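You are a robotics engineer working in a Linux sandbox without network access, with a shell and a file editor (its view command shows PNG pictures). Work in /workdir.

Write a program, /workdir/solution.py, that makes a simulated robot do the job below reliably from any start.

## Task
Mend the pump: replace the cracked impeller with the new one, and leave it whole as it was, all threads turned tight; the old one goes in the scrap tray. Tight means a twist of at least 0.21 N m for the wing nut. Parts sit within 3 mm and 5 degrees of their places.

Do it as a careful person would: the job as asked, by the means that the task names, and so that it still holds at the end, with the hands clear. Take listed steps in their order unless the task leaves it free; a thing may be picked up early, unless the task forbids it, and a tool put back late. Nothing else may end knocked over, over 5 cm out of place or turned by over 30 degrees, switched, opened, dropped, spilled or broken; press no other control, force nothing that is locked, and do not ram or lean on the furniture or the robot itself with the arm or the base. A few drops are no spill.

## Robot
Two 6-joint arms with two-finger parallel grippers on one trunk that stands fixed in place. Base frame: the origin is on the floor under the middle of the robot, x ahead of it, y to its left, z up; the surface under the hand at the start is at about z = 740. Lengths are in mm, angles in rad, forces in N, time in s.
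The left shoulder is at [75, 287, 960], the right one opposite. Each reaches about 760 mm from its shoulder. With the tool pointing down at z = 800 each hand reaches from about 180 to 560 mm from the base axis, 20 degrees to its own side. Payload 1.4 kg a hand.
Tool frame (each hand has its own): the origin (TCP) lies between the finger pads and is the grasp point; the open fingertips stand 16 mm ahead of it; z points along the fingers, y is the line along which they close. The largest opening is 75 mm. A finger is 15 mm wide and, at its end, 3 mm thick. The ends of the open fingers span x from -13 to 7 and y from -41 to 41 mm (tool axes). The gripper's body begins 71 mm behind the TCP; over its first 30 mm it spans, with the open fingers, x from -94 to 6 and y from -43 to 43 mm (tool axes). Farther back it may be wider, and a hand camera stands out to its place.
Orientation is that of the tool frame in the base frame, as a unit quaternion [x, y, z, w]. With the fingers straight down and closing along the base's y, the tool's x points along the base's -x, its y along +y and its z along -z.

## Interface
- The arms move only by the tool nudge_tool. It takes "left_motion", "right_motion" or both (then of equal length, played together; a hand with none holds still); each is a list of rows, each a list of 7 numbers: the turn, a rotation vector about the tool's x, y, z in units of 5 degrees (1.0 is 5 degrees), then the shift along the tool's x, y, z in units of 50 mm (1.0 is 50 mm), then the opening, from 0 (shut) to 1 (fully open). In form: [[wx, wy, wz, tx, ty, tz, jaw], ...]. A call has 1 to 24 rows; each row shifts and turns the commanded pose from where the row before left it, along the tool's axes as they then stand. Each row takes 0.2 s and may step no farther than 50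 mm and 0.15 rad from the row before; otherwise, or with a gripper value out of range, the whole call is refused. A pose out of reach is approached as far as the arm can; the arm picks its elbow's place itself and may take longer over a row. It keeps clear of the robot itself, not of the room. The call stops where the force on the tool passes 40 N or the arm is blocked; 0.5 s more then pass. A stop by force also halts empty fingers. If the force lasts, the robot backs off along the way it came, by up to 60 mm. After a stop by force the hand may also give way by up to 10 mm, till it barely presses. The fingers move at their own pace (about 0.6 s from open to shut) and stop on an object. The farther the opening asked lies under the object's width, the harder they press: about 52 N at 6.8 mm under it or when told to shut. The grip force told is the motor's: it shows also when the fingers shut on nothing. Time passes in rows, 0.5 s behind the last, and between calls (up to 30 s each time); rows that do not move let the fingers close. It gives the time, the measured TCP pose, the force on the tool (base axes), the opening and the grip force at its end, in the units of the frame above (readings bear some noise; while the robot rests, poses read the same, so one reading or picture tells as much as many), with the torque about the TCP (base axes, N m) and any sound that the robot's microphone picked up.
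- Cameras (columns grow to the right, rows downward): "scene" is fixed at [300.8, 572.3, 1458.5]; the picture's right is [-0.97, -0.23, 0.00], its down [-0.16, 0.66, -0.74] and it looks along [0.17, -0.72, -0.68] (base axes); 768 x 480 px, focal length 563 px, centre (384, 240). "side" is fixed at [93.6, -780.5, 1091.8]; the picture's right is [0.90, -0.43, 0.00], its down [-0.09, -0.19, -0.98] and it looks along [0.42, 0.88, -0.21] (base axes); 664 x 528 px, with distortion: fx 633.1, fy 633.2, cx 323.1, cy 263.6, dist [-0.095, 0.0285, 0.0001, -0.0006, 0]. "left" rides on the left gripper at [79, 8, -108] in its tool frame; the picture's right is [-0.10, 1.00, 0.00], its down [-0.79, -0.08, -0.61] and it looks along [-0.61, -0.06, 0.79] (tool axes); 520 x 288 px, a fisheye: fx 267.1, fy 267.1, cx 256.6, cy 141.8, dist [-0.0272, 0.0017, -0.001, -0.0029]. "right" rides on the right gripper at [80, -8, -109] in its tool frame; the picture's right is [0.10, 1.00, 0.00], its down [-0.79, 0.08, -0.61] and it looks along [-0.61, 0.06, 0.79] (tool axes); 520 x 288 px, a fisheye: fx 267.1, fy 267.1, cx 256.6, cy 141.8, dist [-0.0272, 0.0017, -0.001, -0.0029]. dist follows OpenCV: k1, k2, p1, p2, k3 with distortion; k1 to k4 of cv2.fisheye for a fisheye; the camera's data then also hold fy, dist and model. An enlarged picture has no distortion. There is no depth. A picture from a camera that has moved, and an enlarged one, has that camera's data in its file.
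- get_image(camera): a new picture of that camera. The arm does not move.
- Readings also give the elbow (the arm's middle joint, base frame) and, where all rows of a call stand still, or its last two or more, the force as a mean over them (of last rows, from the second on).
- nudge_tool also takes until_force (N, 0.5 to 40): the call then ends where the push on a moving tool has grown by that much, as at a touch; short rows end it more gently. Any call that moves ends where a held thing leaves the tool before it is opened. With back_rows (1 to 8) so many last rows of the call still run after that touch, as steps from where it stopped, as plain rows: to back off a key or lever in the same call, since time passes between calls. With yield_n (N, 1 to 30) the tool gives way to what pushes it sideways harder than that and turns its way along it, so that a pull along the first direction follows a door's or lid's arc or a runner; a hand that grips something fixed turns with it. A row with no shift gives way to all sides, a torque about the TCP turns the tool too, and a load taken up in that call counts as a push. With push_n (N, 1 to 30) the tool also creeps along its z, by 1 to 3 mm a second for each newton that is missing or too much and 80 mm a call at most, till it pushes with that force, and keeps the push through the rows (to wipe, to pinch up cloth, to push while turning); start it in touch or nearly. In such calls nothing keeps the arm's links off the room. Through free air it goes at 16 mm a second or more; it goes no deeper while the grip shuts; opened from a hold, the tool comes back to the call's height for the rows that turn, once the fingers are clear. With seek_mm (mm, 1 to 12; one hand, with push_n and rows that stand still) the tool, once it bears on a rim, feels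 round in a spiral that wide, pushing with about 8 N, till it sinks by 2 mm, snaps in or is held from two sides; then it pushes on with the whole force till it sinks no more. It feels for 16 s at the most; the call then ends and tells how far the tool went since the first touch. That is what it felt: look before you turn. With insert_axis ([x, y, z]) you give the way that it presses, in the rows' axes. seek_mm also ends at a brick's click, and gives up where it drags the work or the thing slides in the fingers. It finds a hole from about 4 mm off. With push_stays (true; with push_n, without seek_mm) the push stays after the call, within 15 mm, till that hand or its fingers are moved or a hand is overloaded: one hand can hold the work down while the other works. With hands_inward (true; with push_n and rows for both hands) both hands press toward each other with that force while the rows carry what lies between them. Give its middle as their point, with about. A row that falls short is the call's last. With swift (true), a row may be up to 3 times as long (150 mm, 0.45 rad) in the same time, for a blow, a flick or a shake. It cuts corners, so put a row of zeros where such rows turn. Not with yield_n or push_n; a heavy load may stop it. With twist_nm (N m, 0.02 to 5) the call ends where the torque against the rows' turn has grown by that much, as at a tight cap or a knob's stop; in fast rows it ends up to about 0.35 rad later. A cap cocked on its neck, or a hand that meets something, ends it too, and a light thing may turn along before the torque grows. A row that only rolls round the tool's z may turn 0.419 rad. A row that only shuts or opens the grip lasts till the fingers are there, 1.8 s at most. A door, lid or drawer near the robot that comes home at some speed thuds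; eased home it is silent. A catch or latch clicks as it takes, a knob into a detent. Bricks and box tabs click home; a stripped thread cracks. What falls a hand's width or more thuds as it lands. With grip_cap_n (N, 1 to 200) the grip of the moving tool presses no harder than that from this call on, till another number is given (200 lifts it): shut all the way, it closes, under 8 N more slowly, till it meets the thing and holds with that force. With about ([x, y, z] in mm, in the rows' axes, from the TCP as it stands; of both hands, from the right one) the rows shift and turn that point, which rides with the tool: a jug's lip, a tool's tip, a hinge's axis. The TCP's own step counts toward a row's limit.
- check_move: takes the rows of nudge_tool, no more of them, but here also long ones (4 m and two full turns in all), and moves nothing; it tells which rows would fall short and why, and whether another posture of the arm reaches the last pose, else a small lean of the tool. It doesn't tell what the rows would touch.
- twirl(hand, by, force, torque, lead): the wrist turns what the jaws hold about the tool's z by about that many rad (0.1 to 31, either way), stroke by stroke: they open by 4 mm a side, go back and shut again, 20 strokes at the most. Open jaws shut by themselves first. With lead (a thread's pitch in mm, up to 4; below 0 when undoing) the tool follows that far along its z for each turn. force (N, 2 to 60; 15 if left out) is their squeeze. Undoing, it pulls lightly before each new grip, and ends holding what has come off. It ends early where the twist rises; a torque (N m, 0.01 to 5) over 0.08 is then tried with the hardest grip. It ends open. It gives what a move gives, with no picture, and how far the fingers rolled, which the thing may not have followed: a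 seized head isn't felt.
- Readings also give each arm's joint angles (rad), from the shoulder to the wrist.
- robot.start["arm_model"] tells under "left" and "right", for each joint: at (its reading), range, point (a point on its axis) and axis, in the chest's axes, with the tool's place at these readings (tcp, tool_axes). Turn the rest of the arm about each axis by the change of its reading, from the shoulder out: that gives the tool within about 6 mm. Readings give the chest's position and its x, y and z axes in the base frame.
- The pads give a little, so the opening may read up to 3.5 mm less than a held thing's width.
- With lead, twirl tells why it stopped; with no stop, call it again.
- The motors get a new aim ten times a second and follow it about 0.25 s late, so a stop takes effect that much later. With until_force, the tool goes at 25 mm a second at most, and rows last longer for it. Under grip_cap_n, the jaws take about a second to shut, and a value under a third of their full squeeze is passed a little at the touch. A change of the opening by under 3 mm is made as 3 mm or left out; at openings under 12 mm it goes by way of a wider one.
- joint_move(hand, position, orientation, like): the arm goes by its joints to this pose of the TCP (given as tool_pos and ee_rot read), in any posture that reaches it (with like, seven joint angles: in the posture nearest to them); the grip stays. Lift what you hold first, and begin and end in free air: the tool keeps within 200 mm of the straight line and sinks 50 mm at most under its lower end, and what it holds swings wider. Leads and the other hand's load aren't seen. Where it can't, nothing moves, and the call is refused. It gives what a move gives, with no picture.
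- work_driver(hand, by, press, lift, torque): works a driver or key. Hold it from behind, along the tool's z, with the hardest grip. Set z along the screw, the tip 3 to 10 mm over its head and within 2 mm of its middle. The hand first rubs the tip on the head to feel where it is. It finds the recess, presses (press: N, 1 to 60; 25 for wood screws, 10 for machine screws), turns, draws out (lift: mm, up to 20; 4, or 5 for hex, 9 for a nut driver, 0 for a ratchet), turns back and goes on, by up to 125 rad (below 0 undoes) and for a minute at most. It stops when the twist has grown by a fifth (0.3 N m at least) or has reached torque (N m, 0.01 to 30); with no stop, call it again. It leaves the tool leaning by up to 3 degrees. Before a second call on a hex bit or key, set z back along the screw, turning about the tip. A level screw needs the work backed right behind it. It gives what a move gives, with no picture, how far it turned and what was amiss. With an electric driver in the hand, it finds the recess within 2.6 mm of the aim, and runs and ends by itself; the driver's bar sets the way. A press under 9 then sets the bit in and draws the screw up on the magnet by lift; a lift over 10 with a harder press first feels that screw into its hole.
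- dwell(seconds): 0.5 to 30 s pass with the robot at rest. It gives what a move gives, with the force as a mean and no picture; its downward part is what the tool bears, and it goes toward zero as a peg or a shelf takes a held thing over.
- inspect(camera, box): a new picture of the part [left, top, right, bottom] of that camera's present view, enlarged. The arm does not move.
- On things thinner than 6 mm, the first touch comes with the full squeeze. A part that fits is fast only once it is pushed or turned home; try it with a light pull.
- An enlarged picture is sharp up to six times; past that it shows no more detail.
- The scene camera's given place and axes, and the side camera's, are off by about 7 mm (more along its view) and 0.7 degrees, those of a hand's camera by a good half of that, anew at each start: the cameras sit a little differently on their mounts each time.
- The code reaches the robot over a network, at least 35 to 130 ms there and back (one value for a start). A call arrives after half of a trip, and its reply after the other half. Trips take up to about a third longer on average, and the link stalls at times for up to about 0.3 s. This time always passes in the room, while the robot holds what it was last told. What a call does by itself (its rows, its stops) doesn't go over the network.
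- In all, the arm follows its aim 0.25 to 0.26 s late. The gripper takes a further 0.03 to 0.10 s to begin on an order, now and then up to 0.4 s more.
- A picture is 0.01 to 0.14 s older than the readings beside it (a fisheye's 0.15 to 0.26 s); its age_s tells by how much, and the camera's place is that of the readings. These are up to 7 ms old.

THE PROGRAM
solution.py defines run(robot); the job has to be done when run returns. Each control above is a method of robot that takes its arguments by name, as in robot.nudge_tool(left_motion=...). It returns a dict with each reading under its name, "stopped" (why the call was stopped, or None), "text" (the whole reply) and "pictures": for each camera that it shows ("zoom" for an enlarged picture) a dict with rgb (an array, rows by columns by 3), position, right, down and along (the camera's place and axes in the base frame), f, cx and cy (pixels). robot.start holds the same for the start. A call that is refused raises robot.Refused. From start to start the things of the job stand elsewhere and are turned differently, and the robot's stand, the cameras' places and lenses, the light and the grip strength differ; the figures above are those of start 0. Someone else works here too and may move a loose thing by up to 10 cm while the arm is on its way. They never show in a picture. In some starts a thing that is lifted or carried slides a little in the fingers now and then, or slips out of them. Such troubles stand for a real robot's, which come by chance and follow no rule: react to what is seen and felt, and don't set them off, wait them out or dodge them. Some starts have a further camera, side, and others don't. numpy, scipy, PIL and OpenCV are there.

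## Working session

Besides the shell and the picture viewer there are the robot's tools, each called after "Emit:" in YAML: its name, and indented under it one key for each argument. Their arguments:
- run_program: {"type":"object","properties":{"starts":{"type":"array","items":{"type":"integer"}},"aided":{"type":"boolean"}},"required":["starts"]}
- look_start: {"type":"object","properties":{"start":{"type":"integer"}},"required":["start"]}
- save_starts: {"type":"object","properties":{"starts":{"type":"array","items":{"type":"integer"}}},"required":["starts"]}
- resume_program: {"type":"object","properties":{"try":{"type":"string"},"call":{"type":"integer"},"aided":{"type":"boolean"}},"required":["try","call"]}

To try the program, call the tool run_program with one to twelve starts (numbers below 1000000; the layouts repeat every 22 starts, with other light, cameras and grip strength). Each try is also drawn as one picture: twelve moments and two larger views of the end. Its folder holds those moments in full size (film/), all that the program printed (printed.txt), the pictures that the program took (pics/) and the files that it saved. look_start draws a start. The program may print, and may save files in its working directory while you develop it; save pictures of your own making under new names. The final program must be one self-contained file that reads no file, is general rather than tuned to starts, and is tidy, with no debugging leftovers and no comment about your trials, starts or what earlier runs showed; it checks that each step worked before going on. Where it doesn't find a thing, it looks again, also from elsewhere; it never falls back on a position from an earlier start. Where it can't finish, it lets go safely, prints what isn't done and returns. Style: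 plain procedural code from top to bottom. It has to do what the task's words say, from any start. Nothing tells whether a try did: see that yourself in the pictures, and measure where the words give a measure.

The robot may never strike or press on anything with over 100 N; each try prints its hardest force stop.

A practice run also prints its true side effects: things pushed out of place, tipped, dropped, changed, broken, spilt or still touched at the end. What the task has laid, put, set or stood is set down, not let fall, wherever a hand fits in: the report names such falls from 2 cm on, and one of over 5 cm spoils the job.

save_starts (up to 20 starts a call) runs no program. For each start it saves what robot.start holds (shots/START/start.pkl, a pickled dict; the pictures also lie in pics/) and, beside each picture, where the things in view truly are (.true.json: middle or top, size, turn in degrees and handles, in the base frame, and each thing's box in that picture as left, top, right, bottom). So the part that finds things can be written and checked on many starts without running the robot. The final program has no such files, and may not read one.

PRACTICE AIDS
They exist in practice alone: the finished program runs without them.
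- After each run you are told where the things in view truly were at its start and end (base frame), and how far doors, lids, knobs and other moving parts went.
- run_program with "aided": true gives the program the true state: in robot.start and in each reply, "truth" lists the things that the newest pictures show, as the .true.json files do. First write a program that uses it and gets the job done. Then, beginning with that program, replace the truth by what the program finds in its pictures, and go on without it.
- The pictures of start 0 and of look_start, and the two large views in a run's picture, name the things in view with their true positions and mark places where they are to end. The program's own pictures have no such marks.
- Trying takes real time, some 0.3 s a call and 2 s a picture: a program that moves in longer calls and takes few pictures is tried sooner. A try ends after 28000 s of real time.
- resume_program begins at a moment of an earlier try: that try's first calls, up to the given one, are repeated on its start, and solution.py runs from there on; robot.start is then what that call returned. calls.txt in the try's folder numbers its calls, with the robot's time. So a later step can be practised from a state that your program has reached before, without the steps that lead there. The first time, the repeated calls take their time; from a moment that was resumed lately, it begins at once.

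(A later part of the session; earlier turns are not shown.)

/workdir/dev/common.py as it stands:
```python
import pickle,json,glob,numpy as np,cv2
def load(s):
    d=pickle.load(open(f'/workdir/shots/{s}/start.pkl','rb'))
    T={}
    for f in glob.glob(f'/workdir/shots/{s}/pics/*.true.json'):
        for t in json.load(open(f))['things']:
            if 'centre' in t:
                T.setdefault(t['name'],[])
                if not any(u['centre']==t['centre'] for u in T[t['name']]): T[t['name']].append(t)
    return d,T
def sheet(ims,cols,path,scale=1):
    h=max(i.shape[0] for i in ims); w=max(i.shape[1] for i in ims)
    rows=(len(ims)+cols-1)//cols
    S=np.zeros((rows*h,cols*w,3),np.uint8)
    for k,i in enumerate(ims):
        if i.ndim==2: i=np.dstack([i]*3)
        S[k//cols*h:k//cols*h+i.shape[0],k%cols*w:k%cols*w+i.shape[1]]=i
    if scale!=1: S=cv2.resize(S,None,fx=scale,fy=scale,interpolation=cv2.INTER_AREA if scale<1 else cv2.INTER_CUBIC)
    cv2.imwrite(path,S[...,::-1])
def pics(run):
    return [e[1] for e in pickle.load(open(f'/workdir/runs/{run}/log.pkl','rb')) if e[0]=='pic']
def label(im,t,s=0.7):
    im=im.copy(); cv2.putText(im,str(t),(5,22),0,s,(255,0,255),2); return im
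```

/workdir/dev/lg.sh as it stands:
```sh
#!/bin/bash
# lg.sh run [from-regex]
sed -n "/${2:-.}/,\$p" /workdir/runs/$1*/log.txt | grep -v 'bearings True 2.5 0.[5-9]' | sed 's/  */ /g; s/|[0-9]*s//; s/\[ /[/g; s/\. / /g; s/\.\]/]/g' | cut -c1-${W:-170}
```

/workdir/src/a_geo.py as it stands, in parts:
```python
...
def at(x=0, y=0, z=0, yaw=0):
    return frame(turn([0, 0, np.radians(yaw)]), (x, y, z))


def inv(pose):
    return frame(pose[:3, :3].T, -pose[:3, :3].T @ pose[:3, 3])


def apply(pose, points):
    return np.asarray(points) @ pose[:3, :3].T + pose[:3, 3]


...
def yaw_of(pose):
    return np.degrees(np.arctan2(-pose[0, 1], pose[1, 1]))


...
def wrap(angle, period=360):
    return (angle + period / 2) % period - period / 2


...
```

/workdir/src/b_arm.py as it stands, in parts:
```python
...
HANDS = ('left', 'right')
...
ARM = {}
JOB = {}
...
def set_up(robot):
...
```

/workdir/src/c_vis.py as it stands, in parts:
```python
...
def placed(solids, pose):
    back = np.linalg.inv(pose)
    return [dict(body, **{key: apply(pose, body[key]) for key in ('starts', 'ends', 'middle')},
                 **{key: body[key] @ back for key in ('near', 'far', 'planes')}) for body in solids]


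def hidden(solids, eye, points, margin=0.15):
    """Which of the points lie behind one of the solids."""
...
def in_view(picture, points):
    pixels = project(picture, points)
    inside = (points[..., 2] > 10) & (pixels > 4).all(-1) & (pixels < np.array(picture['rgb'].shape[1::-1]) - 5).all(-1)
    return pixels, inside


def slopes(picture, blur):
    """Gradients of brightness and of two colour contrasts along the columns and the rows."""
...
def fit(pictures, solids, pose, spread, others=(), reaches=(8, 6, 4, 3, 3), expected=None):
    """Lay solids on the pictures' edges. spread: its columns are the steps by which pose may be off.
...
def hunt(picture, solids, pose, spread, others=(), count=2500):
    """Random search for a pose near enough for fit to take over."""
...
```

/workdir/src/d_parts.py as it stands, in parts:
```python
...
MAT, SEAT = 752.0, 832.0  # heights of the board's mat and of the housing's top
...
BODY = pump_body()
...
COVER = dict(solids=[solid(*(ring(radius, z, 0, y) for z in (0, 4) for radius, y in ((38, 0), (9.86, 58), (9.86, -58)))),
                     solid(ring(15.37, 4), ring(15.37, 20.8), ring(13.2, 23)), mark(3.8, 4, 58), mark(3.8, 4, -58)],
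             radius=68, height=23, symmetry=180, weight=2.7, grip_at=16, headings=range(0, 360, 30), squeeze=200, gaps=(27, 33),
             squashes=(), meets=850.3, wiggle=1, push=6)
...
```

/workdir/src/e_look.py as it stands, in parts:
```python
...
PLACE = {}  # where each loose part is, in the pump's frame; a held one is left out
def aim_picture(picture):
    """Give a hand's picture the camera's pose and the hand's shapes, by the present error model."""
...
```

```bash
cd /workdir && cat dev/e8.py; ls runs; ls runs/022_start0 runs/022_start0/pics | head -60; W=170 dev/lg.sh 022_start0 '.' | tail -70
```

```text
def run(robot):
    robot = restore(robot, '011_start0/cp_open.pkl'); say('begin')
    h = 'right'
    PLACE['old impeller'] = at(z=802); PLACE['new impeller'] = at(-19, 247, MAT, -11); PLACE['cover'] = at(-75, -248, MAT, -29)
    PLACE['left nut'] = at(-109, 118, MAT, -23); PLACE['right nut'] = at(-113, -127, MAT, 31)
    G = gr(at(z=802), 40.5, 30, 15, 8)
    move(h, G @ at(z=-25), 36); where(h, 'old impeller', 'old', 45, 35); move(h, G); move(h, G); state(h)
    grab(h, 'old impeller', .7)
    q = ARM[h]['q']; T0 = tool_pose(h)
    for F in range(2, 32, 2):
        play(h, [aim_for(h, q, -F)] * 2); say('pull', F, deg(offset(tool_pose(h), T0)), ARM[h]['force'], ARM[h]['torque'], ARM[h]['gap'])
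        if tool_pose(h)[2, 3] - T0[2, 3] > 8: break
    held(h, 'pulled'); tr('cracked')
    for z in (20, 35, 60):
        move(h, at(z=z) @ T0, stride=6); say('lift', z, deg(offset(tool_pose(h), T0)), ARM[h]['force'])
    held(h, 'out'); tr('cracked')
    move(h, at(70, -230, 865, -20) @ inv(ARM[h]['grasp'])); keep(snap(h), 'tray')
    move(h, at(70, -230, 790, -20) @ inv(ARM[h]['grasp'])); held(h, 'overtray'); keep(zoom(h, [70, -230, 765], 90), 'tray')
    move(h, at(70, -230, 754, -20) @ inv(ARM[h]['grasp']), stride=8, press=1.5); say(desc(part(h))); letgo(h)
    move(h, tool_pose(h) @ at(z=-45), 60); view(h, 'intray', 0, [70, -230, 765], 90); tr('cracked', 'tray')
    move(h, at(z=70) @ tool_pose(h))
    for yaw, lean, back in ((30, 5, 50), (80, 0, 50), (-20, 15, 45)):
        move(h, at(0, 0, 840) @ pointing(yaw, lean) @ at(z=-back), 75); view(h, f'empty{yaw}_{lean}_', 0, [0, 0, 825], 45)
    move(h, at(-130, -260, 930) @ pointing(0, 10))
    h = 'left'; name = 'new impeller'
    G = gr(PLACE[name], 40.5, -19, 22, 8)
    move(h, G @ at(z=-40), 36); PLACE[name] = where(h, name, 'new'); G = gr(PLACE[name], 40.5, -19, 22, 8)
    move(h, G); move(h, G); grab(h, name, .7)
    move(h, at(z=105) @ tool_pose(h)); held(h, 'newup')
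    goal = at(0, 0, 802, 0)
    move(h, at(z=58) @ goal @ inv(ARM[h]['grasp'])); held(h, 'newover')
    align(h, at(z=38) @ goal); held(h, 'newhover'); tr('new')
    align(h, at(z=36) @ goal)
    checkpoint('hover')
    for z in (30, 24, 16, 8, 0):
        move(h, at(z=z) @ goal @ inv(ARM[h]['grasp']), stride=3); say('down', z, desc(part(h)), ARM[h]['force'], ARM[h]['torque'])
    held(h, 'in'); tr('new')
    for F in (3, 6, 10, 15, 20, 25):
        if part(h)[2, 3] < 803: break
        P = at(z=part(h)[2, 3])
        follow(h, [P @ at(yaw=y) @ inv(ARM[h]['grasp']) for y in (0, 2, 4, 0, -4, -2, 0)], press=F); say('press', F, desc(part(h)), ARM[h]['force'], ARM[h]['torque'])
    held(h, 'pressed'); tr('new')
    letgo(h); move(h, tool_pose(h) @ at(z=-35)); PLACE[name] = at(z=802); where(h, name, 'seated', 45, 35, (1, 1, 4, .01, .01, .05)); tr('new')
    move(h, at(-130, 260, 930) @ pointing(0, 10))
    checkpoint('swapped')
    h = 'right'; name = 'cover'
    G = gr(PLACE[name], 16, 30, 15)
    move(h, G @ at(z=-45), 48); PLACE[name] = where(h, name, 'cover', 75, 5); G = gr(PLACE[name], 16, 30, 15)
    move(h, G); move(h, G); grab(h, name, 2.7)
    move(h, at(z=120) @ tool_pose(h)); held(h, 'covup', 75, 5)
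    goal = at(z=SEAT)
    move(h, at(z=40) @ goal @ inv(ARM[h]['grasp'])); held(h, 'covover', 75, 5)
    align(h, at(z=25) @ goal); held(h, 'covhover', 75, 5); tr('cover')
    align(h, at(z=23) @ goal)
    for z in (18, 13, 7, 0):
        move(h, at(z=z) @ goal @ inv(ARM[h]['grasp']), stride=3); say('down', z, desc(part(h)), ARM[h]['force'], ARM[h]['torque'])
    move(h, goal @ inv(ARM[h]['grasp']), press=4); held(h, 'covon', 75, 5); tr('cover')
    letgo(h); move(h, tool_pose(h) @ at(z=-35)); PLACE[name] = goal; where(h, name, 'covseated', 75, 5); tr('cover')
    checkpoint('covered')
003_start0
004_start0
005_start0
005_start22
006_start0
006_start1
006_start14
006_start2
006_start22
006_start3
006_start4
006_start5
006_start6
006_start8
007_start0
008_start0
009_start0
010_start0
011_start0
012_start0
013_start0
014_start0
015_start0
016_start0
016_start1
016_start2
016_start3
017_start2
018_start0
019_start0
020_start0
021_start0
022_start0
runs/022_start0:
calls.txt
cp_six.pkl
film
film.png
k
log.txt
pics
printed.txt
solution.py

runs/022_start0/pics:
607_right.json
607_right.png
608_zoom.json
608_zoom.png
614_right.json
614_right.png
615_zoom.json
615_zoom.png
738_right.json
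738_right.png
739_zoom.json
739_zoom.png
#545 begin
#546 turned [-0.6 -54.8 857.7] yaw -79.7 tilt 14.5 F [-2.9 -0.4 -0.5] T [0.1 -0.27 0.04] gap 30.8 52.1
#550 spot right nut True 1 0.69 [0.1 -58.5 837 ] yaw 101.4 tilt 0.3 [0.01 -0.19 -0.35 -0.06 0.06 0.76]
#552 turned [-1.1 -55.2 857 ] yaw -79.9 tilt 14.7 F [-4.3 -1 0.6] T [0.11 -0.27 0.02] gap 30.8 51.8
#556 spot right nut True 1 0.72 [0.1 -58.4 836.5] yaw 101.5 tilt 0.4 [-0.02 0.17 -0.55 -0.05 0.13 0.11]
#557 checkpoint six
#559 90.5 read 90.8 T [-0.06 0.06 0 ] F [2 1 -0] 30.8
#561 80.5 read 81.1 T [-0.03 -0.02 0.09] F [2 -0 1] 30.8
#563 70.5 read 71.8 T [-0.09 0 0.12] F [2 2 1] 30.8
#565 60.5 read 61.8 T [-0.02 0.12 0.17] F [2 0 -0] 30.8
#567 58.5 read 60.3 T [-0.03 0 0.21] F [3 1 1] 30.8
#569 56.5 read 58.3 T [-0.13 -0.13 0.23] F [1 1 0] 30.8
#571 54.5 read 56.4 T [-0.01 0.01 0.23] F [1 0 -0] 30.8
#573 52.5 read 54.6 T [-0.02 0.03 0.23] F [2 -1 1] 30.8
#575 50.5 read 52.4 T [-0.01 0.02 0.25] F [3 0 0] 30.8
#577 48.5 read 50.8 T [0.15 0.07 0.27] F [2 -0 0] 30.8
#579 46.5 read 48.7 T [0.19 0.24 0.27] F [4 0 -0] 30.8
#581 44.5 read 46.9 T [0.12 0.26 0.33] F [3 -0 -0] 30.8
#583 42.5 read 45.0 T [0.06 0.08 0.36] F [4 1 1] 30.8
#585 40.5 read 42.9 T [0.06 0.13 0.39] F [3 1 1] 30.8
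#587 38.5 read 41.1 T [0.2 0.16 0.35] F [4 -1 1] 30.8
#589 36.5 read 39.1 T [0.01 0.09 0.37] F [2 0 -0] 30.8
#591 34.5 read 37.0 T [0.08 0.24 0.31] F [5 0 0] 30.8
#593 32.5 read 35.1 T [0.07 0.07 0.34] F [3 -0 -1] 30.8
#595 30.5 read 32.7 T [0.01 0.15 0.31] F [4 2 1] 30.8
#597 28.5 read 30.7 T [0 0.13 0.29] F [1 0 0] 30.8
#599 26.5 read 28.5 T [0.1 0.15 0.27] F [1 0 1] 30.4
#601 24.5 read 26.3 T [0.03 0.05 0.22] F [1 0 0] 30.4
#603 22.5 read 24.0 T [0.05 0.16 0.16] F [2 0 -0] 30.4
#605 20.5 read 21.1 T [-0.02 -0.07 0.05] F [0 0 -0] 30.0
#607 10.5 read 9.1 T [0.07 -0.02 -0.26] F [-1 0 0] 27.3
#609 8.5 read 6.9 T [-0.1 -0.09 -0.12] F [-1 2 5] 12.9
#611 -1.5 read -0.5 T [0.01 0.23 0.07] F [0 1 1] 3.1
#613 -11.5 read -10.4 T [-0.03 0.1 0.1 ] F [-0 0 0] 3.1
#615 -21.5 read -19.8 T [0.04 0.1 0.16] F [-3 0 0] 3.1
#617 -23.5 read -21.7 T [0.03 0.2 0.18] F [-0 1 1] 3.1
#619 -25.5 read -23.5 T [0.07 0.12 0.17] F [-0 1 1] 3.1
#621 -27.5 read -25.5 T [0.04 0.19 0.17] F [-1 2 2] 3.1
#623 -29.5 read -27.4 T [0.08 0.11 0.18] F [-2 1 -0] 3.1
#625 -31.5 read -29.1 T [0.05 0.06 0.23] F [-1 2 1] 3.1
#627 -33.5 read -31.2 T [0.04 0.22 0.27] F [-2 2 0] 3.1
#629 -35.5 read -33.2 T [0.08 -0.07 0.25] F [-2 0 0] 3.1
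#631 -37.5 read -35.2 T [0.19 0.08 0.31] F [0 1 -0] 3.1
#633 -39.5 read -37.1 T [0.15 0.1 0.29] F [0 2 1] 3.1
#635 -41.5 read -38.9 T [0.15 0.05 0.3 ] F [-1 2 0] 3.1
#637 -43.5 read -40.6 T [0.09 0.02 0.32] F [-1 1 -1] 3.1
#639 -45.5 read -42.7 T [0.11 0.04 0.37] F [-1 2 -1] 3.1
#641 -47.5 read -44.6 T [0.15 -0.01 0.37] F [-1 2 -1] 3.1
#643 -49.5 read -46.4 T [0.21 0.07 0.41] F [-1 0 -0] 3.5
#645 -51.5 read -48.5 T [0.17 -0.09 0.35] F [-1 0 -1] 3.1
#647 -53.5 read -50.6 T [0.16 -0.11 0.41] F [-1 1 0] 3.5
#649 -55.5 read -52.5 T [0.18 -0.05 0.37] F [-0 2 0] 3.5
#651 -57.5 read -54.7 T [0.27 0.01 0.43] F [-1 0 0] 3.5
#653 -59.5 read -56.4 T [0.17 -0.19 0.4 ] F [-4 1 -0] 3.5
#655 -61.5 read -58.4 T [0.16 -0.14 0.43] F [1 2 1] 3.9
#657 -63.5 read -60.2 T [0.17 -0.14 0.43] F [-1 1 0] 4.3
#659 -65.5 read -62.4 T [0.16 -0.15 0.39] F [-2 1 0] 4.3
#661 -67.5 read -64.2 T [0.18 -0.26 0.44] F [-5 -1 0] 4.3
#663 -69.5 read -66.3 T [0.12 -0.25 0.45] F [-3 1 0] 4.7
#665 -71.5 read -68.2 T [0.12 -0.29 0.46] F [-4 2 -0] 4.7
#667 -73.5 read -70.6 T [0.11 -0.34 0.42] F [-2 1 -0] 5.1
#669 -75.5 read -72.3 T [0.22 -0.24 0.45] F [-2 1 -0] 5.1
#671 -77.5 read -74.4 T [0.16 -0.25 0.38] F [-2 1 1] 5.5
#673 -79.5 read -76.4 T [0.08 -0.27 0.4 ] F [-1 2 0] 5.5
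#677 spot right nut False 1 0.26 [0.1 -58.4 836.4] yaw 101.3 tilt 0.5 [-0.04 -0.03 -0.01 0.03 0.08 -0.22]
#679 !! pinch the fingers did not close on the right nut
#679 [1.2 -63.5 859.3] yaw 100.4 tilt 14.8 F [-1.1 0 0.8] T [-0.06 0.01 0.1 ] gap 12.9 52.0
```

View /workdir/start0/pics/000_scene.png

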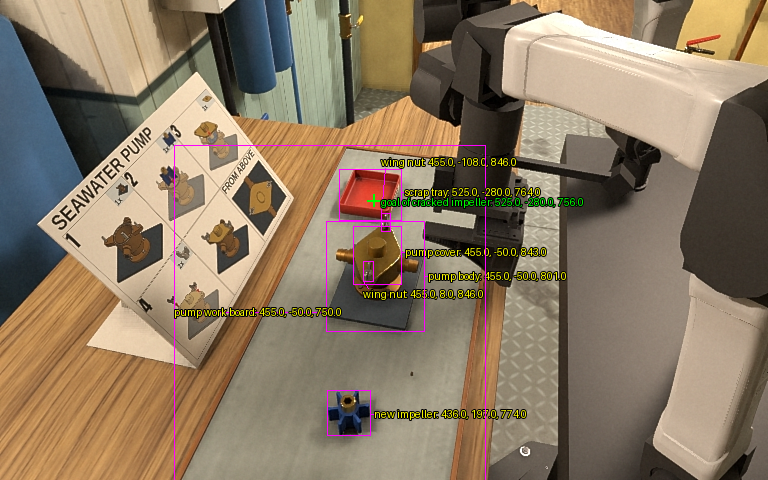

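```bash
cd /workdir && cat dev/e7.py; cat runs/022_start0/printed.txt | tail -20; python3 - <<'E'
import sys; sys.path.insert(0,'dev')
from common import *
d,T=load(0)
print([k for k in d]); print({k:[ (t['centre'],t.get('yaw'),t.get('size')) for t in v] for k,v in T.items()})
ims=[]
for s in (1,3,9,14,15,21):
    d,T=load(s)
    for c in ('left','right'): ims.append(label(d['pictures'][c]['rgb'],f'{s}{c}'))
sheet(ims,3,'v/a.png')
E
```

```text
def tr(*n): say([(t[0], t[1], t[2].get('yaw'), t[2].get('tilt'), t[2].get('foot_top_z')) for t in truths(*n)])
def nut_grip(P, lean=15): return P @ at(z=15.5) @ pointing(0, lean) @ at(2, 0, -7)
def put(h, name, P, high=45):
    G = inv(ARM[h]['grasp'])
    move(h, at(z=high) @ P @ G); view(h, 'above', 0)
    move(h, at(z=6) @ P @ G); state(h, 'near')
    move(h, at(z=-5) @ P @ G, stride=5); state(h, 'down')
    keep(zoom(h, P[:3, 3] + [0, 0, 10], 40), 'down')
    jaws(h, ARM[h]['gap'] + 14, 1); state(h, 'open'); ARM[h]['holds'] = None; PLACE[name] = P
    move(h, tool_pose(h) @ at(z=-40)); view(h, 'left_' + name[:5], 0, P[:3, 3] + [0, 0, 10], 35); tr(name[-3:])
def run(robot):
    robot = restore(robot, '010_start0/cp_a.pkl'); say('begin')
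    h = 'right'
    ARM[h]['holds'] = 'right nut'; ARM[h]['grasp'] = inv(nut_grip(np.eye(4))); del PLACE['right nut']
    move(h, at(z=25) @ tool_pose(h)); view(h, 'held', 0, [0, -58, 880], 40); tr('nut')
    move(h, at(-110, -130, 900) @ pointing(30, 15)); keep(zoom(h, apply(tool_pose(h), [0, 0, 12]), 28), 'held_b')
    put(h, 'right nut', at(-110, -130, MAT, 30))
    move(h, at(z=120) @ tool_pose(h)); move(h, at(-130, -260, 930) @ pointing(0, 10))
    h = 'left'; say('left hand')
    move(h, at(-90, 110, 920) @ pointing(-35, 15), 44); view(h, 'far', 8)
    def grasp(yaw, rise=0, back=0): return nut_grip(at(0, 58, 836 + rise, yaw)) @ at(z=-back)
    move(h, grasp(0, 0, 30)); view(h, 'pre', 0)
    JOB['fixed'] = {'cover'}
    move(h, grasp(0)); view(h, 'at', 0, [0, 58, 848], 30); move(h, grasp(0))
    y0, y1, rise = 0, 50, 0
    for i in range(17):
        jaws(h, 0, 1); n = 9 if i < 8 else 12
        d = (y1 - y0 + 1) / 360
        follow(h, [grasp(y0 + (y1 - y0 + 1) * t, rise + d * t) for t in np.linspace(0, 1, n)[1:]], swift=True); rise += d; state(h, f'turned {rise:.1f}')
        z0 = tool_pose(h)[2, 3]
        if i in (0, 3, 6) or rise > 5.5:
            aim = ARM[h]['aim']
            if rise > 5.5: play(h, [at(z=d) @ aim for d in (8, 16, 16)]); state(h, 'pulled')
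            free = tool_pose(h)[2, 3] - z0 > 4.5
            view(h, f's{i}_', 0, [0, 58, 848 + rise], 30); tr('nut')
            if free: break
            if rise > 5.5: play(h, [aim, aim])
        jaws(h, 44, 1); y0 = y1 - 180
        follow(h, [grasp(y, rise) for y in np.linspace(y1, y0, n)[1:]], swift=True); state(h, 'back')
    ARM[h]['holds'] = 'left nut'; ARM[h]['grasp'] = inv(nut_grip(np.eye(4))); del PLACE['left nut']
    move(h, at(z=25) @ tool_pose(h)); view(h, 'held', 0, [0, 58, 880], 40); tr('nut')
    move(h, at(-110, 120, 900) @ pointing(-30, 15)); keep(zoom(h, apply(tool_pose(h), [0, 0, 12]), 28), 'held_b')
    put(h, 'left nut', at(-110, 120, MAT, -30))
    for yaw, lean, back in ((0, 15, 60), (-50, 30, 50), (40, 10, 40)):
        move(h, at(z=60) @ tool_pose(h))
        move(h, at(-19, 247, 790) @ pointing(yaw, lean) @ at(z=-back), 75); view(h, f'imp{yaw}_', 0, [-19, 247, 775], 42)
    move(h, at(-130, 260, 930) @ pointing(0, 10))
    checkpoint('nuts')
    h = 'right'
    G = at(z=16) @ pointing(30, 15) @ at(2, 0, -7)
    move(h, at(z=SEAT + 25) @ G @ at(z=-25), 50); view(h, 'cov', 0)
    move(h, at(z=SEAT) @ G); view(h, 'cov', 0, [0, 0, 845], 70); move(h, at(z=SEAT) @ G); state(h)
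    jaws(h, 0, 1); state(h, 'shut'); view(h, 'covshut', 0, [0, 0, 845], 70)
    ARM[h]['holds'] = 'cover'; ARM[h]['grasp'] = inv(tool_pose(h)) @ at(z=SEAT); del PLACE['cover']; JOB['fixed'] = set()
    for z in (5, 10, 16, 25, 45):
        move(h, at(z=SEAT + z) @ inv(ARM[h]['grasp'])); state(h, f'lift {z}')
    view(h, 'covup', 0, [0, 0, 870], 80); tr('cover', 'imp')
    move(h, at(-70, -250, 880, -30) @ inv(ARM[h]['grasp'])); keep(snap(h), 'covheld'); keep(zoom(h, apply(tool_pose(h), [0, 0, 20]), 80), 'covheld')
    put(h, 'cover', at(-70, -250, MAT, -30))
    move(h, at(z=100) @ tool_pose(h))
    for yaw, lean, back in ((30, 15, 60), (80, 15, 45), (-20, 15, 45), (30, 30, 45)):
        move(h, at(0, 0, 840) @ pointing(yaw, lean) @ at(z=-back), 75); view(h, f'open{yaw}_{lean}_', 0, [0, 0, 830], 45); tr('imp')
    checkpoint('open')
Traceback (most recent call last):
  File "solution.py", line 1036, in run
    rise -= .5; regrip()
                ~~~~~~^^
  File "solution.py", line 1021, in regrip
    spot(h, name, (.7, .7, 1.5, .01, .01, .05)); pinch(h, name)
                                                 ~~~~~^^^^^^^^^
  File "solution.py", line 998, in outer
    try: r = inner(*a, **k)
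             ~~~~~^^^^^^^^^
  File "solution.py", line 841, in pinch
    raise Trouble('the fingers did not close on the %s' % name)
<run_path>.Trouble: the fingers did not close on the right nut
['stopped', 'text', 'time', 'left_tool_pos', 'left_ee_rot', 'left_contact_force', 'left_wrist_torque', 'left_finger_gap', 'left_grip_force', 'left_joint angles', 'left_elbow', 'right_tool_pos', 'right_ee_rot', 'right_contact_force', 'right_wrist_torque', 'right_finger_gap', 'right_grip_force', 'right_joint angles', 'right_elbow', 'chest position', 'chest axes', 'pictures', 'arm_model']
{'new impeller': [([436.0, 197.0, 774.0], -101.0, [57.0, 50.0, 44.0])], 'pump cover': [([455.0, -50.0, 843.0], -90.0, [136.0, 76.0, 23.0])], 'wing nut': [([455.0, 8.0, 846.0], -90.0, [32.0, 15.0, 21.0]), ([455.0, -108.0, 846.0], -90.0, [32.0, 15.0, 21.0])], 'pump body': [([455.0, -50.0, 801.0], -90.0, [170.0, 134.0, 98.0])], 'pump work board': [([455.0, -50.0, 750.0], -90.0, [800.0, 350.0, 20.0])], 'scrap tray': [([525.0, -280.0, 764.0], -90.0, [120.0, 100.0, 25.0])]}
```

View /workdir/v/a.png

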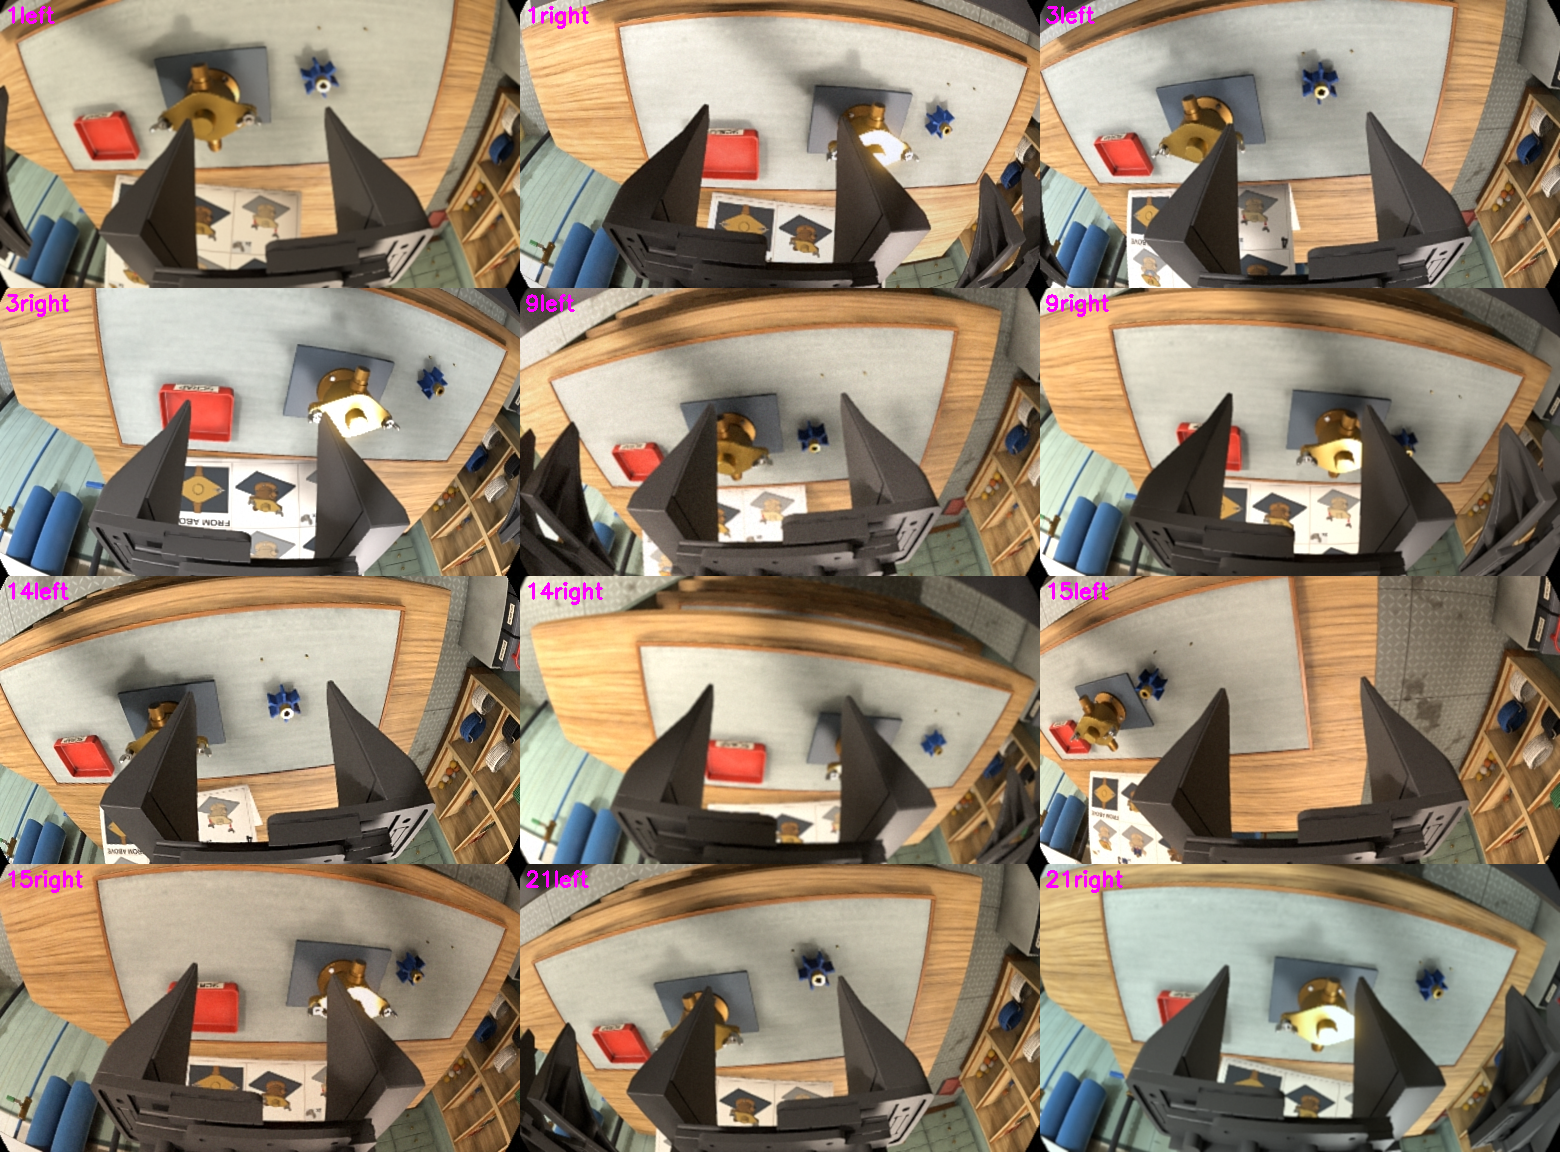

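```bash
cd /workdir && cat dev/e5.py dev/e6.py | cut -c1-220; for r in runs/006_start* runs/016_start*; do echo $r $(grep -ho "gap [0-9.]* [0-9.]*" $r/log.txt 2>/dev/null | sort -k3 -n | tail -1); done
cat > dev/f1.py <<'E'
from kv import *
from common import load
import types
def plan_view(picture, centre, reach, z, cell, others):
    grid = np.mgrid[-reach:reach + 1:cell, -reach:reach + 1:cell].transpose(1, 2, 0) + centre[:2]
    points = np.dstack([grid, np.full(grid.shape[:2], z)])
    pixels, shown = in_view(picture, apply(inv(picture['pose']), points))
    shown[shown] = ~hidden([*others, *picture['hand']], picture['pose'][:3, 3], points[shown])
    return points, cv2.remap(picture['rgb'], pixels.astype(np.float32), None, cv2.INTER_LINEAR), shown
def start_pics(s):
    d,T=load(s); set_up(types.SimpleNamespace(start=d)); PLACE.clear()
    return [aim_picture(dict(d['pictures'][h],blur=.8,of=h,q=ARM[h]['q'],gap=ARM[h]['gap'])) for h in HANDS],T
if __name__=='__main__':
    ims=[]
    for s in (1,3,9,14,15,21):
        ps,T=start_pics(s)
        for p in ps:
            P,c,m=plan_view(p,np.array([400,0]),450,MAT+15,3,[])
            ims.append(label(c*m[...,None],s))
    sheet(ims,4,'/workdir/v/a.png')
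E
cd dev && python3 f1.py
```

```text
def run(robot):
    robot = restore(robot, '008_start0/cp_a.pkl'); DEV['verbose'] = 1
    h = 'right'
    def grasp(yaw, rise=0, back=0): return at(0, -58, 836 + 15 + rise) @ pointing(yaw, 15) @ at(2, 0, -7 - back)
    move(h, grasp(0, 0, 30), 44); view(h, 'pre', 0)
    JOB['fixed'] = {'cover', 'left nut'}
    move(h, grasp(0)); view(h, 'at', 0, [0, -58, 848], 30)
    move(h, grasp(0)); state(h)
    y0 = 0; rise = 0
    for i in range(6):
        jaws(h, 0, 3); state(h, 'shut')
        if i == 0: view(h, 'shut', 0, [0, -58, 848], 30)
        if i == 0:
            for y in (3, 6, 10, 15, 25): follow(h, [grasp(y)]); state(h, 'turn')
            y0 = 25
        follow(h, [grasp(y, rise) for y in np.linspace(y0, 130, 25)[1:]]); state(h, 'turned')
        view(h, f's{i}_', 0, [0, -58, 848], 30); say(truths('wing nut'))
        jaws(h, 44, 2); state(h, 'open')
        follow(h, [grasp(y, rise) for y in np.linspace(130, -50, 23)[1:]]); y0 = -50; state(h, 'back')
        view(h, f'b{i}_', 0, [0, -58, 848], 30); say(truths('wing nut'))
    checkpoint('a')
def run(robot):
    robot = restore(robot, '009_start0/cp_a.pkl')
    h = 'right'
    def grasp(yaw, rise=0, back=0): return at(0, -58, 836 + 15 + rise) @ pointing(yaw, 15) @ at(2, 0, -7 - back)
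    rise = 2.9; y0 = -55
    for i in range(26):
        move(h, grasp(y0, rise))
        jaws(h, 0, 1)
        follow(h, [grasp(y0 + 181 * t, rise + .5 * t) for t in np.linspace(0, 1, 23)[1:]]); rise += .5; state(h, f'turned {rise:.1f}')
        z0 = tool_pose(h)[2, 3]
        if i % 2 and i > 4 or i > 12:
            aim = ARM[h]['aim']
            play(h, [at(z=d) @ aim for d in (6, 12, 18, 18)]); state(h, 'pulled')
            free = tool_pose(h)[2, 3] - z0 > 6
            view(h, f's{i}_', 0, [0, -58, 848 + rise], 30); say([(t[1], t[2]['yaw'], t[2]['foot_top_z']) for t in truths('wing nut')])
            if free: break
            play(h, [aim, aim])
        jaws(h, 44, 1)
        follow(h, [grasp(y, rise) for y in np.linspace(y0 + 181, y0, 23)[1:]])
    checkpoint('a')
runs/006_start0
runs/006_start1
runs/006_start14
runs/006_start2
runs/006_start22
runs/006_start3
runs/006_start4
runs/006_start5
runs/006_start6
runs/006_start8
runs/016_start0
runs/016_start1
runs/016_start2
runs/016_start3
```

View /workdir/v/a.png

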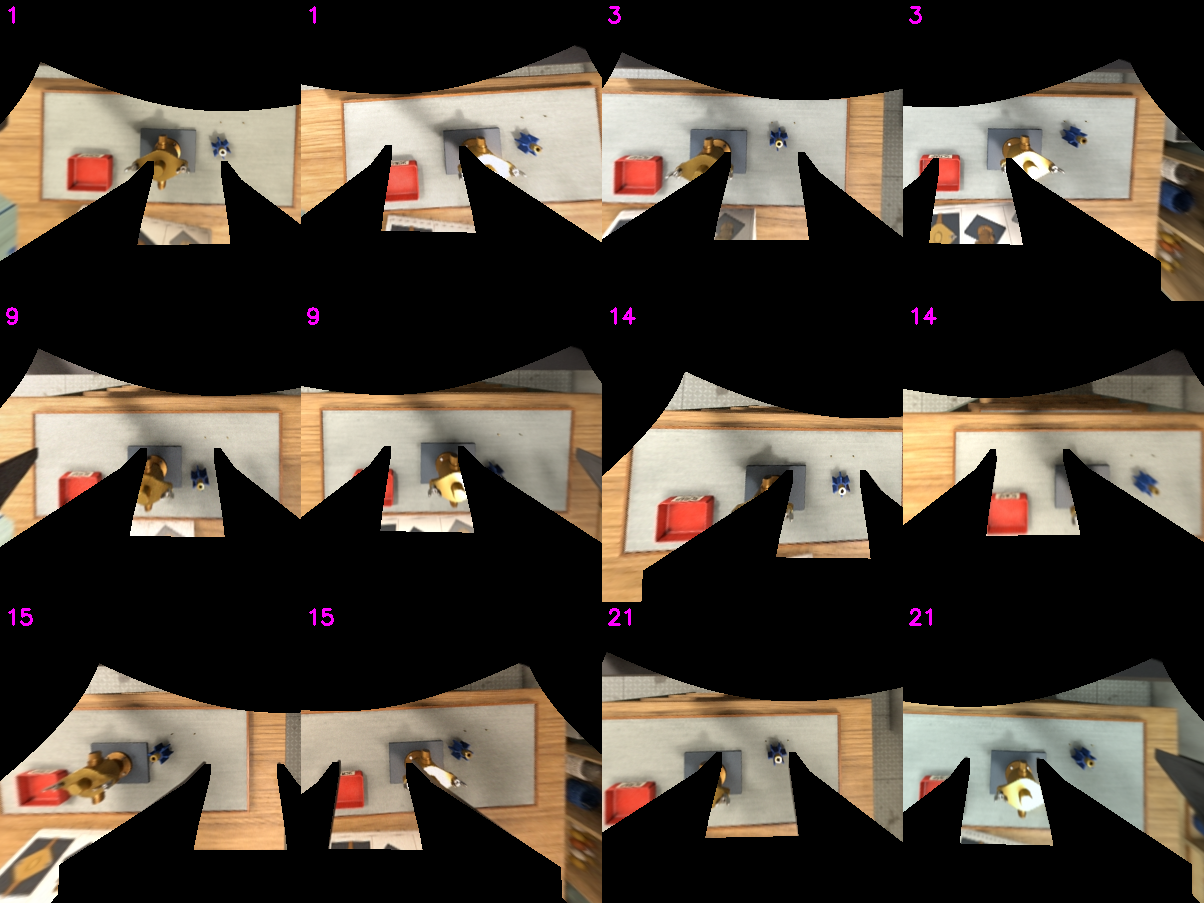

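```bash
cd /workdir && cat > src/h_find.py <<'E'


# ---------------------------------------------------------------- finding

CELL = 3.0
GRID = np.mgrid[-450:451:CELL, -450:451:CELL].transpose(1, 2, 0)


def plan_view(picture, z, others):
    """A picture laid on the level z, cell by cell: its warmth, how much of an edge it has, and where it shows that level."""
    points = np.dstack([GRID, np.full(GRID.shape[:2], z)])
    eye = picture['pose'][:3, 3]
    pixels, shown = in_view(picture, apply(inv(picture['pose']), points))
    shown &= np.linalg.norm(points - eye, axis=2) < 2.2 * (eye[2] - z)
    shown[shown] = ~hidden([*others, *picture['hand']], eye, points[shown])
    red, _, blue = np.log(cv2.GaussianBlur(picture['rgb'].astype(np.float32), (0, 0), 1.5) + 10).transpose(2, 0, 1)
    strength = np.sqrt(sum((layer ** 2).sum(2) for layer in slopes(picture, 1.0)))
    warmth, edges = (cv2.remap(layer, pixels.astype(np.float32), None, cv2.INTER_LINEAR) for layer in (red - blue, strength))
    return warmth, np.clip((edges - 0.15) / 0.3, 0, 1), cv2.erode(shown.astype(np.uint8), np.ones((5, 5))) > 0


def islands(picture, part, others):
    """The places where a picture shows clusters of edges about as large as a part, the clearest first."""
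    _, edges, shown = plan_view(picture, MAT + part['height'] / 3, others)
    inner, outer = (cv2.GaussianBlur(edges * shown, (0, 0), width * part['radius'] / CELL) for width in (0.55, 1.1))
    excess = inner - outer
    peaks = (excess == cv2.dilate(excess, np.ones((9, 9)))) & (excess > 0.012)
    return GRID[peaks][np.argsort(-excess[peaks])]


def recognise(picture, part, place, others):
    """The pose near a place on the mat in which a part fits the picture best, and the share of its edges found."""
    slack = 0.25 * part['radius'] + 2
    rough, fine = np.diag([slack, slack, 2, 0.01, 0.01, 0.17]), np.diag([3, 3, 1, 0.005, 0.005, 0.05]) * part.get('loose', 1)
    starts = [hunt(picture, part['solids'], at(*place, MAT, yaw), rough, others) for yaw in range(0, part['symmetry'], 30)]
    return max((fit([picture], part['solids'], start, fine, others, (6, 4, 3, 3))[:2] for start in starts), key=lambda found: found[1])
E
cat > dev/f2.py <<'E'
from kv import *
from f1 import start_pics
import time
ims=[]
for s in map(int,sys.argv[1:]):
    ps,T=start_pics(s)
    JOB['stand']=at(420,0)
    PUMP=dict(solids=placed(BODY+placed(COVER['solids'],at(z=SEAT)),at(z=-MAT)),radius=95,height=100,symmetry=180,loose=6)
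    for p in ps:
        aim_picture(p); t=time.time()
        c=np.array(T['pump body'][0]['centre'][:2])-[420,0]
        I=islands(p,PUMP,[])
        R=[recognise(p,PUMP,x,[]) for x in I[:3]]
        print(s,p['of'],[((x-c).round().tolist(),round(r[1],2),(r[0][:2,3]-c).round().tolist(),round(wrap(yaw_of(r[0]),180))) for x,r in zip(I,R)],round(time.time()-t))
        w,e,m=plan_view(p,MAT+10,[]); ims.append(label(np.dstack([(e*200+40)*m]*3).astype(np.uint8),s))
sheet(ims,4,'/workdir/v/a.png')
E
sed -i '/^def plan_view/,/return points, cv2/d' dev/f1.py; cd dev && python3 f2.py 1 3 9 14 15 21
```

```text
1 left [([75.0, -251.0], np.float64(0.19), [85.0, -192.0], 3), ([-15.0, 7.0], np.float64(0.57), [-4.0, 1.0], -2), ([-57.0, 400.0], np.float64(0.22), [-33.0, 455.0], 88)] 2
1 right [([153.0, -173.0], np.float64(0.27), [236.0, -191.0], -86), ([75.0, 400.0], np.float64(0.2), [60.0, 448.0], -43), ([-222.0, 271.0], np.float64(0.14), [-158.0, 324.0], 88)] 2
3 left [([99.0, -242.0], np.float64(0.19), [93.0, -217.0], 13), ([174.0, 88.0], np.float64(0.48), [260.0, 34.0], 87), ([-213.0, -212.0], np.float64(0.27), [-257.0, -206.0], 89)] 2
3 right [([162.0, -176.0], np.float64(0.29), [230.0, -125.0], 12), ([0.0, 400.0], np.float64(0.29), [67.0, 499.0], 86), ([-192.0, 262.0], np.float64(0.12), [-131.0, 289.0], 76)] 2
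9 left [([100.0, 36.0], np.float64(0.21), [15.0, 29.0], -90), ([34.0, -318.0], np.float64(0.18), [51.0, -296.0], 67), ([-221.0, -135.0], np.float64(0.15), [-249.0, -183.0], 29)] 2
9 right [([73.0, -21.0], np.float64(0.6), [-8.0, -7.0], 0), ([-104.0, 450.0], np.float64(0.22), [-82.0, 440.0], 87), ([103.0, -132.0], np.float64(0.18), [173.0, -178.0], -61)] 2
14 left [([89.0, -322.0], np.float64(0.19), [122.0, -270.0], 1), ([-214.0, -157.0], np.float64(0.17), [-259.0, -176.0], -85), ([-148.0, 350.0], np.float64(0.23), [-78.0, 423.0], 89)] 2
14 right [([59.0, -211.0], np.float64(0.31), [134.0, -243.0], 90), ([-229.0, 56.0], np.float64(0.15), [-157.0, 3.0], -4), ([-16.0, 350.0], np.float64(0.21), [-1.0, 428.0], 86)] 2
15 left [([43.0, -95.0], np.float64(0.46), [-14.0, -1.0], 2), ([-50.0, 109.0], np.float64(0.47), [-15.0, 0.0], 1), ([103.0, 358.0], np.float64(0.28), [201.0, 293.0], -14)] 2
15 right [([130.0, -182.0], np.float64(0.27), [215.0, -200.0], 80), ([-59.0, 403.0], np.float64(0.29), [17.0, 514.0], -89), ([-41.0, 67.0], np.float64(0.55), [-17.0, 0.0], 3)] 2
21 left [([88.0, -350.0], np.float64(0.18), [116.0, -356.0], 81), ([97.0, 550.0], np.float64(0.28), [85.0, 655.0], 76), ([-206.0, -167.0], np.float64(0.16), [-244.0, -217.0], -20)] 2
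21 right [([40.0, -17.0], np.float64(0.62), [14.0, -4.0], -2), ([-56.0, 391.0], np.float64(0.19), [-86.0, 468.0], 8), ([-74.0, 550.0], np.float64(0.17), [-90.0, 575.0], -6)] 2
```

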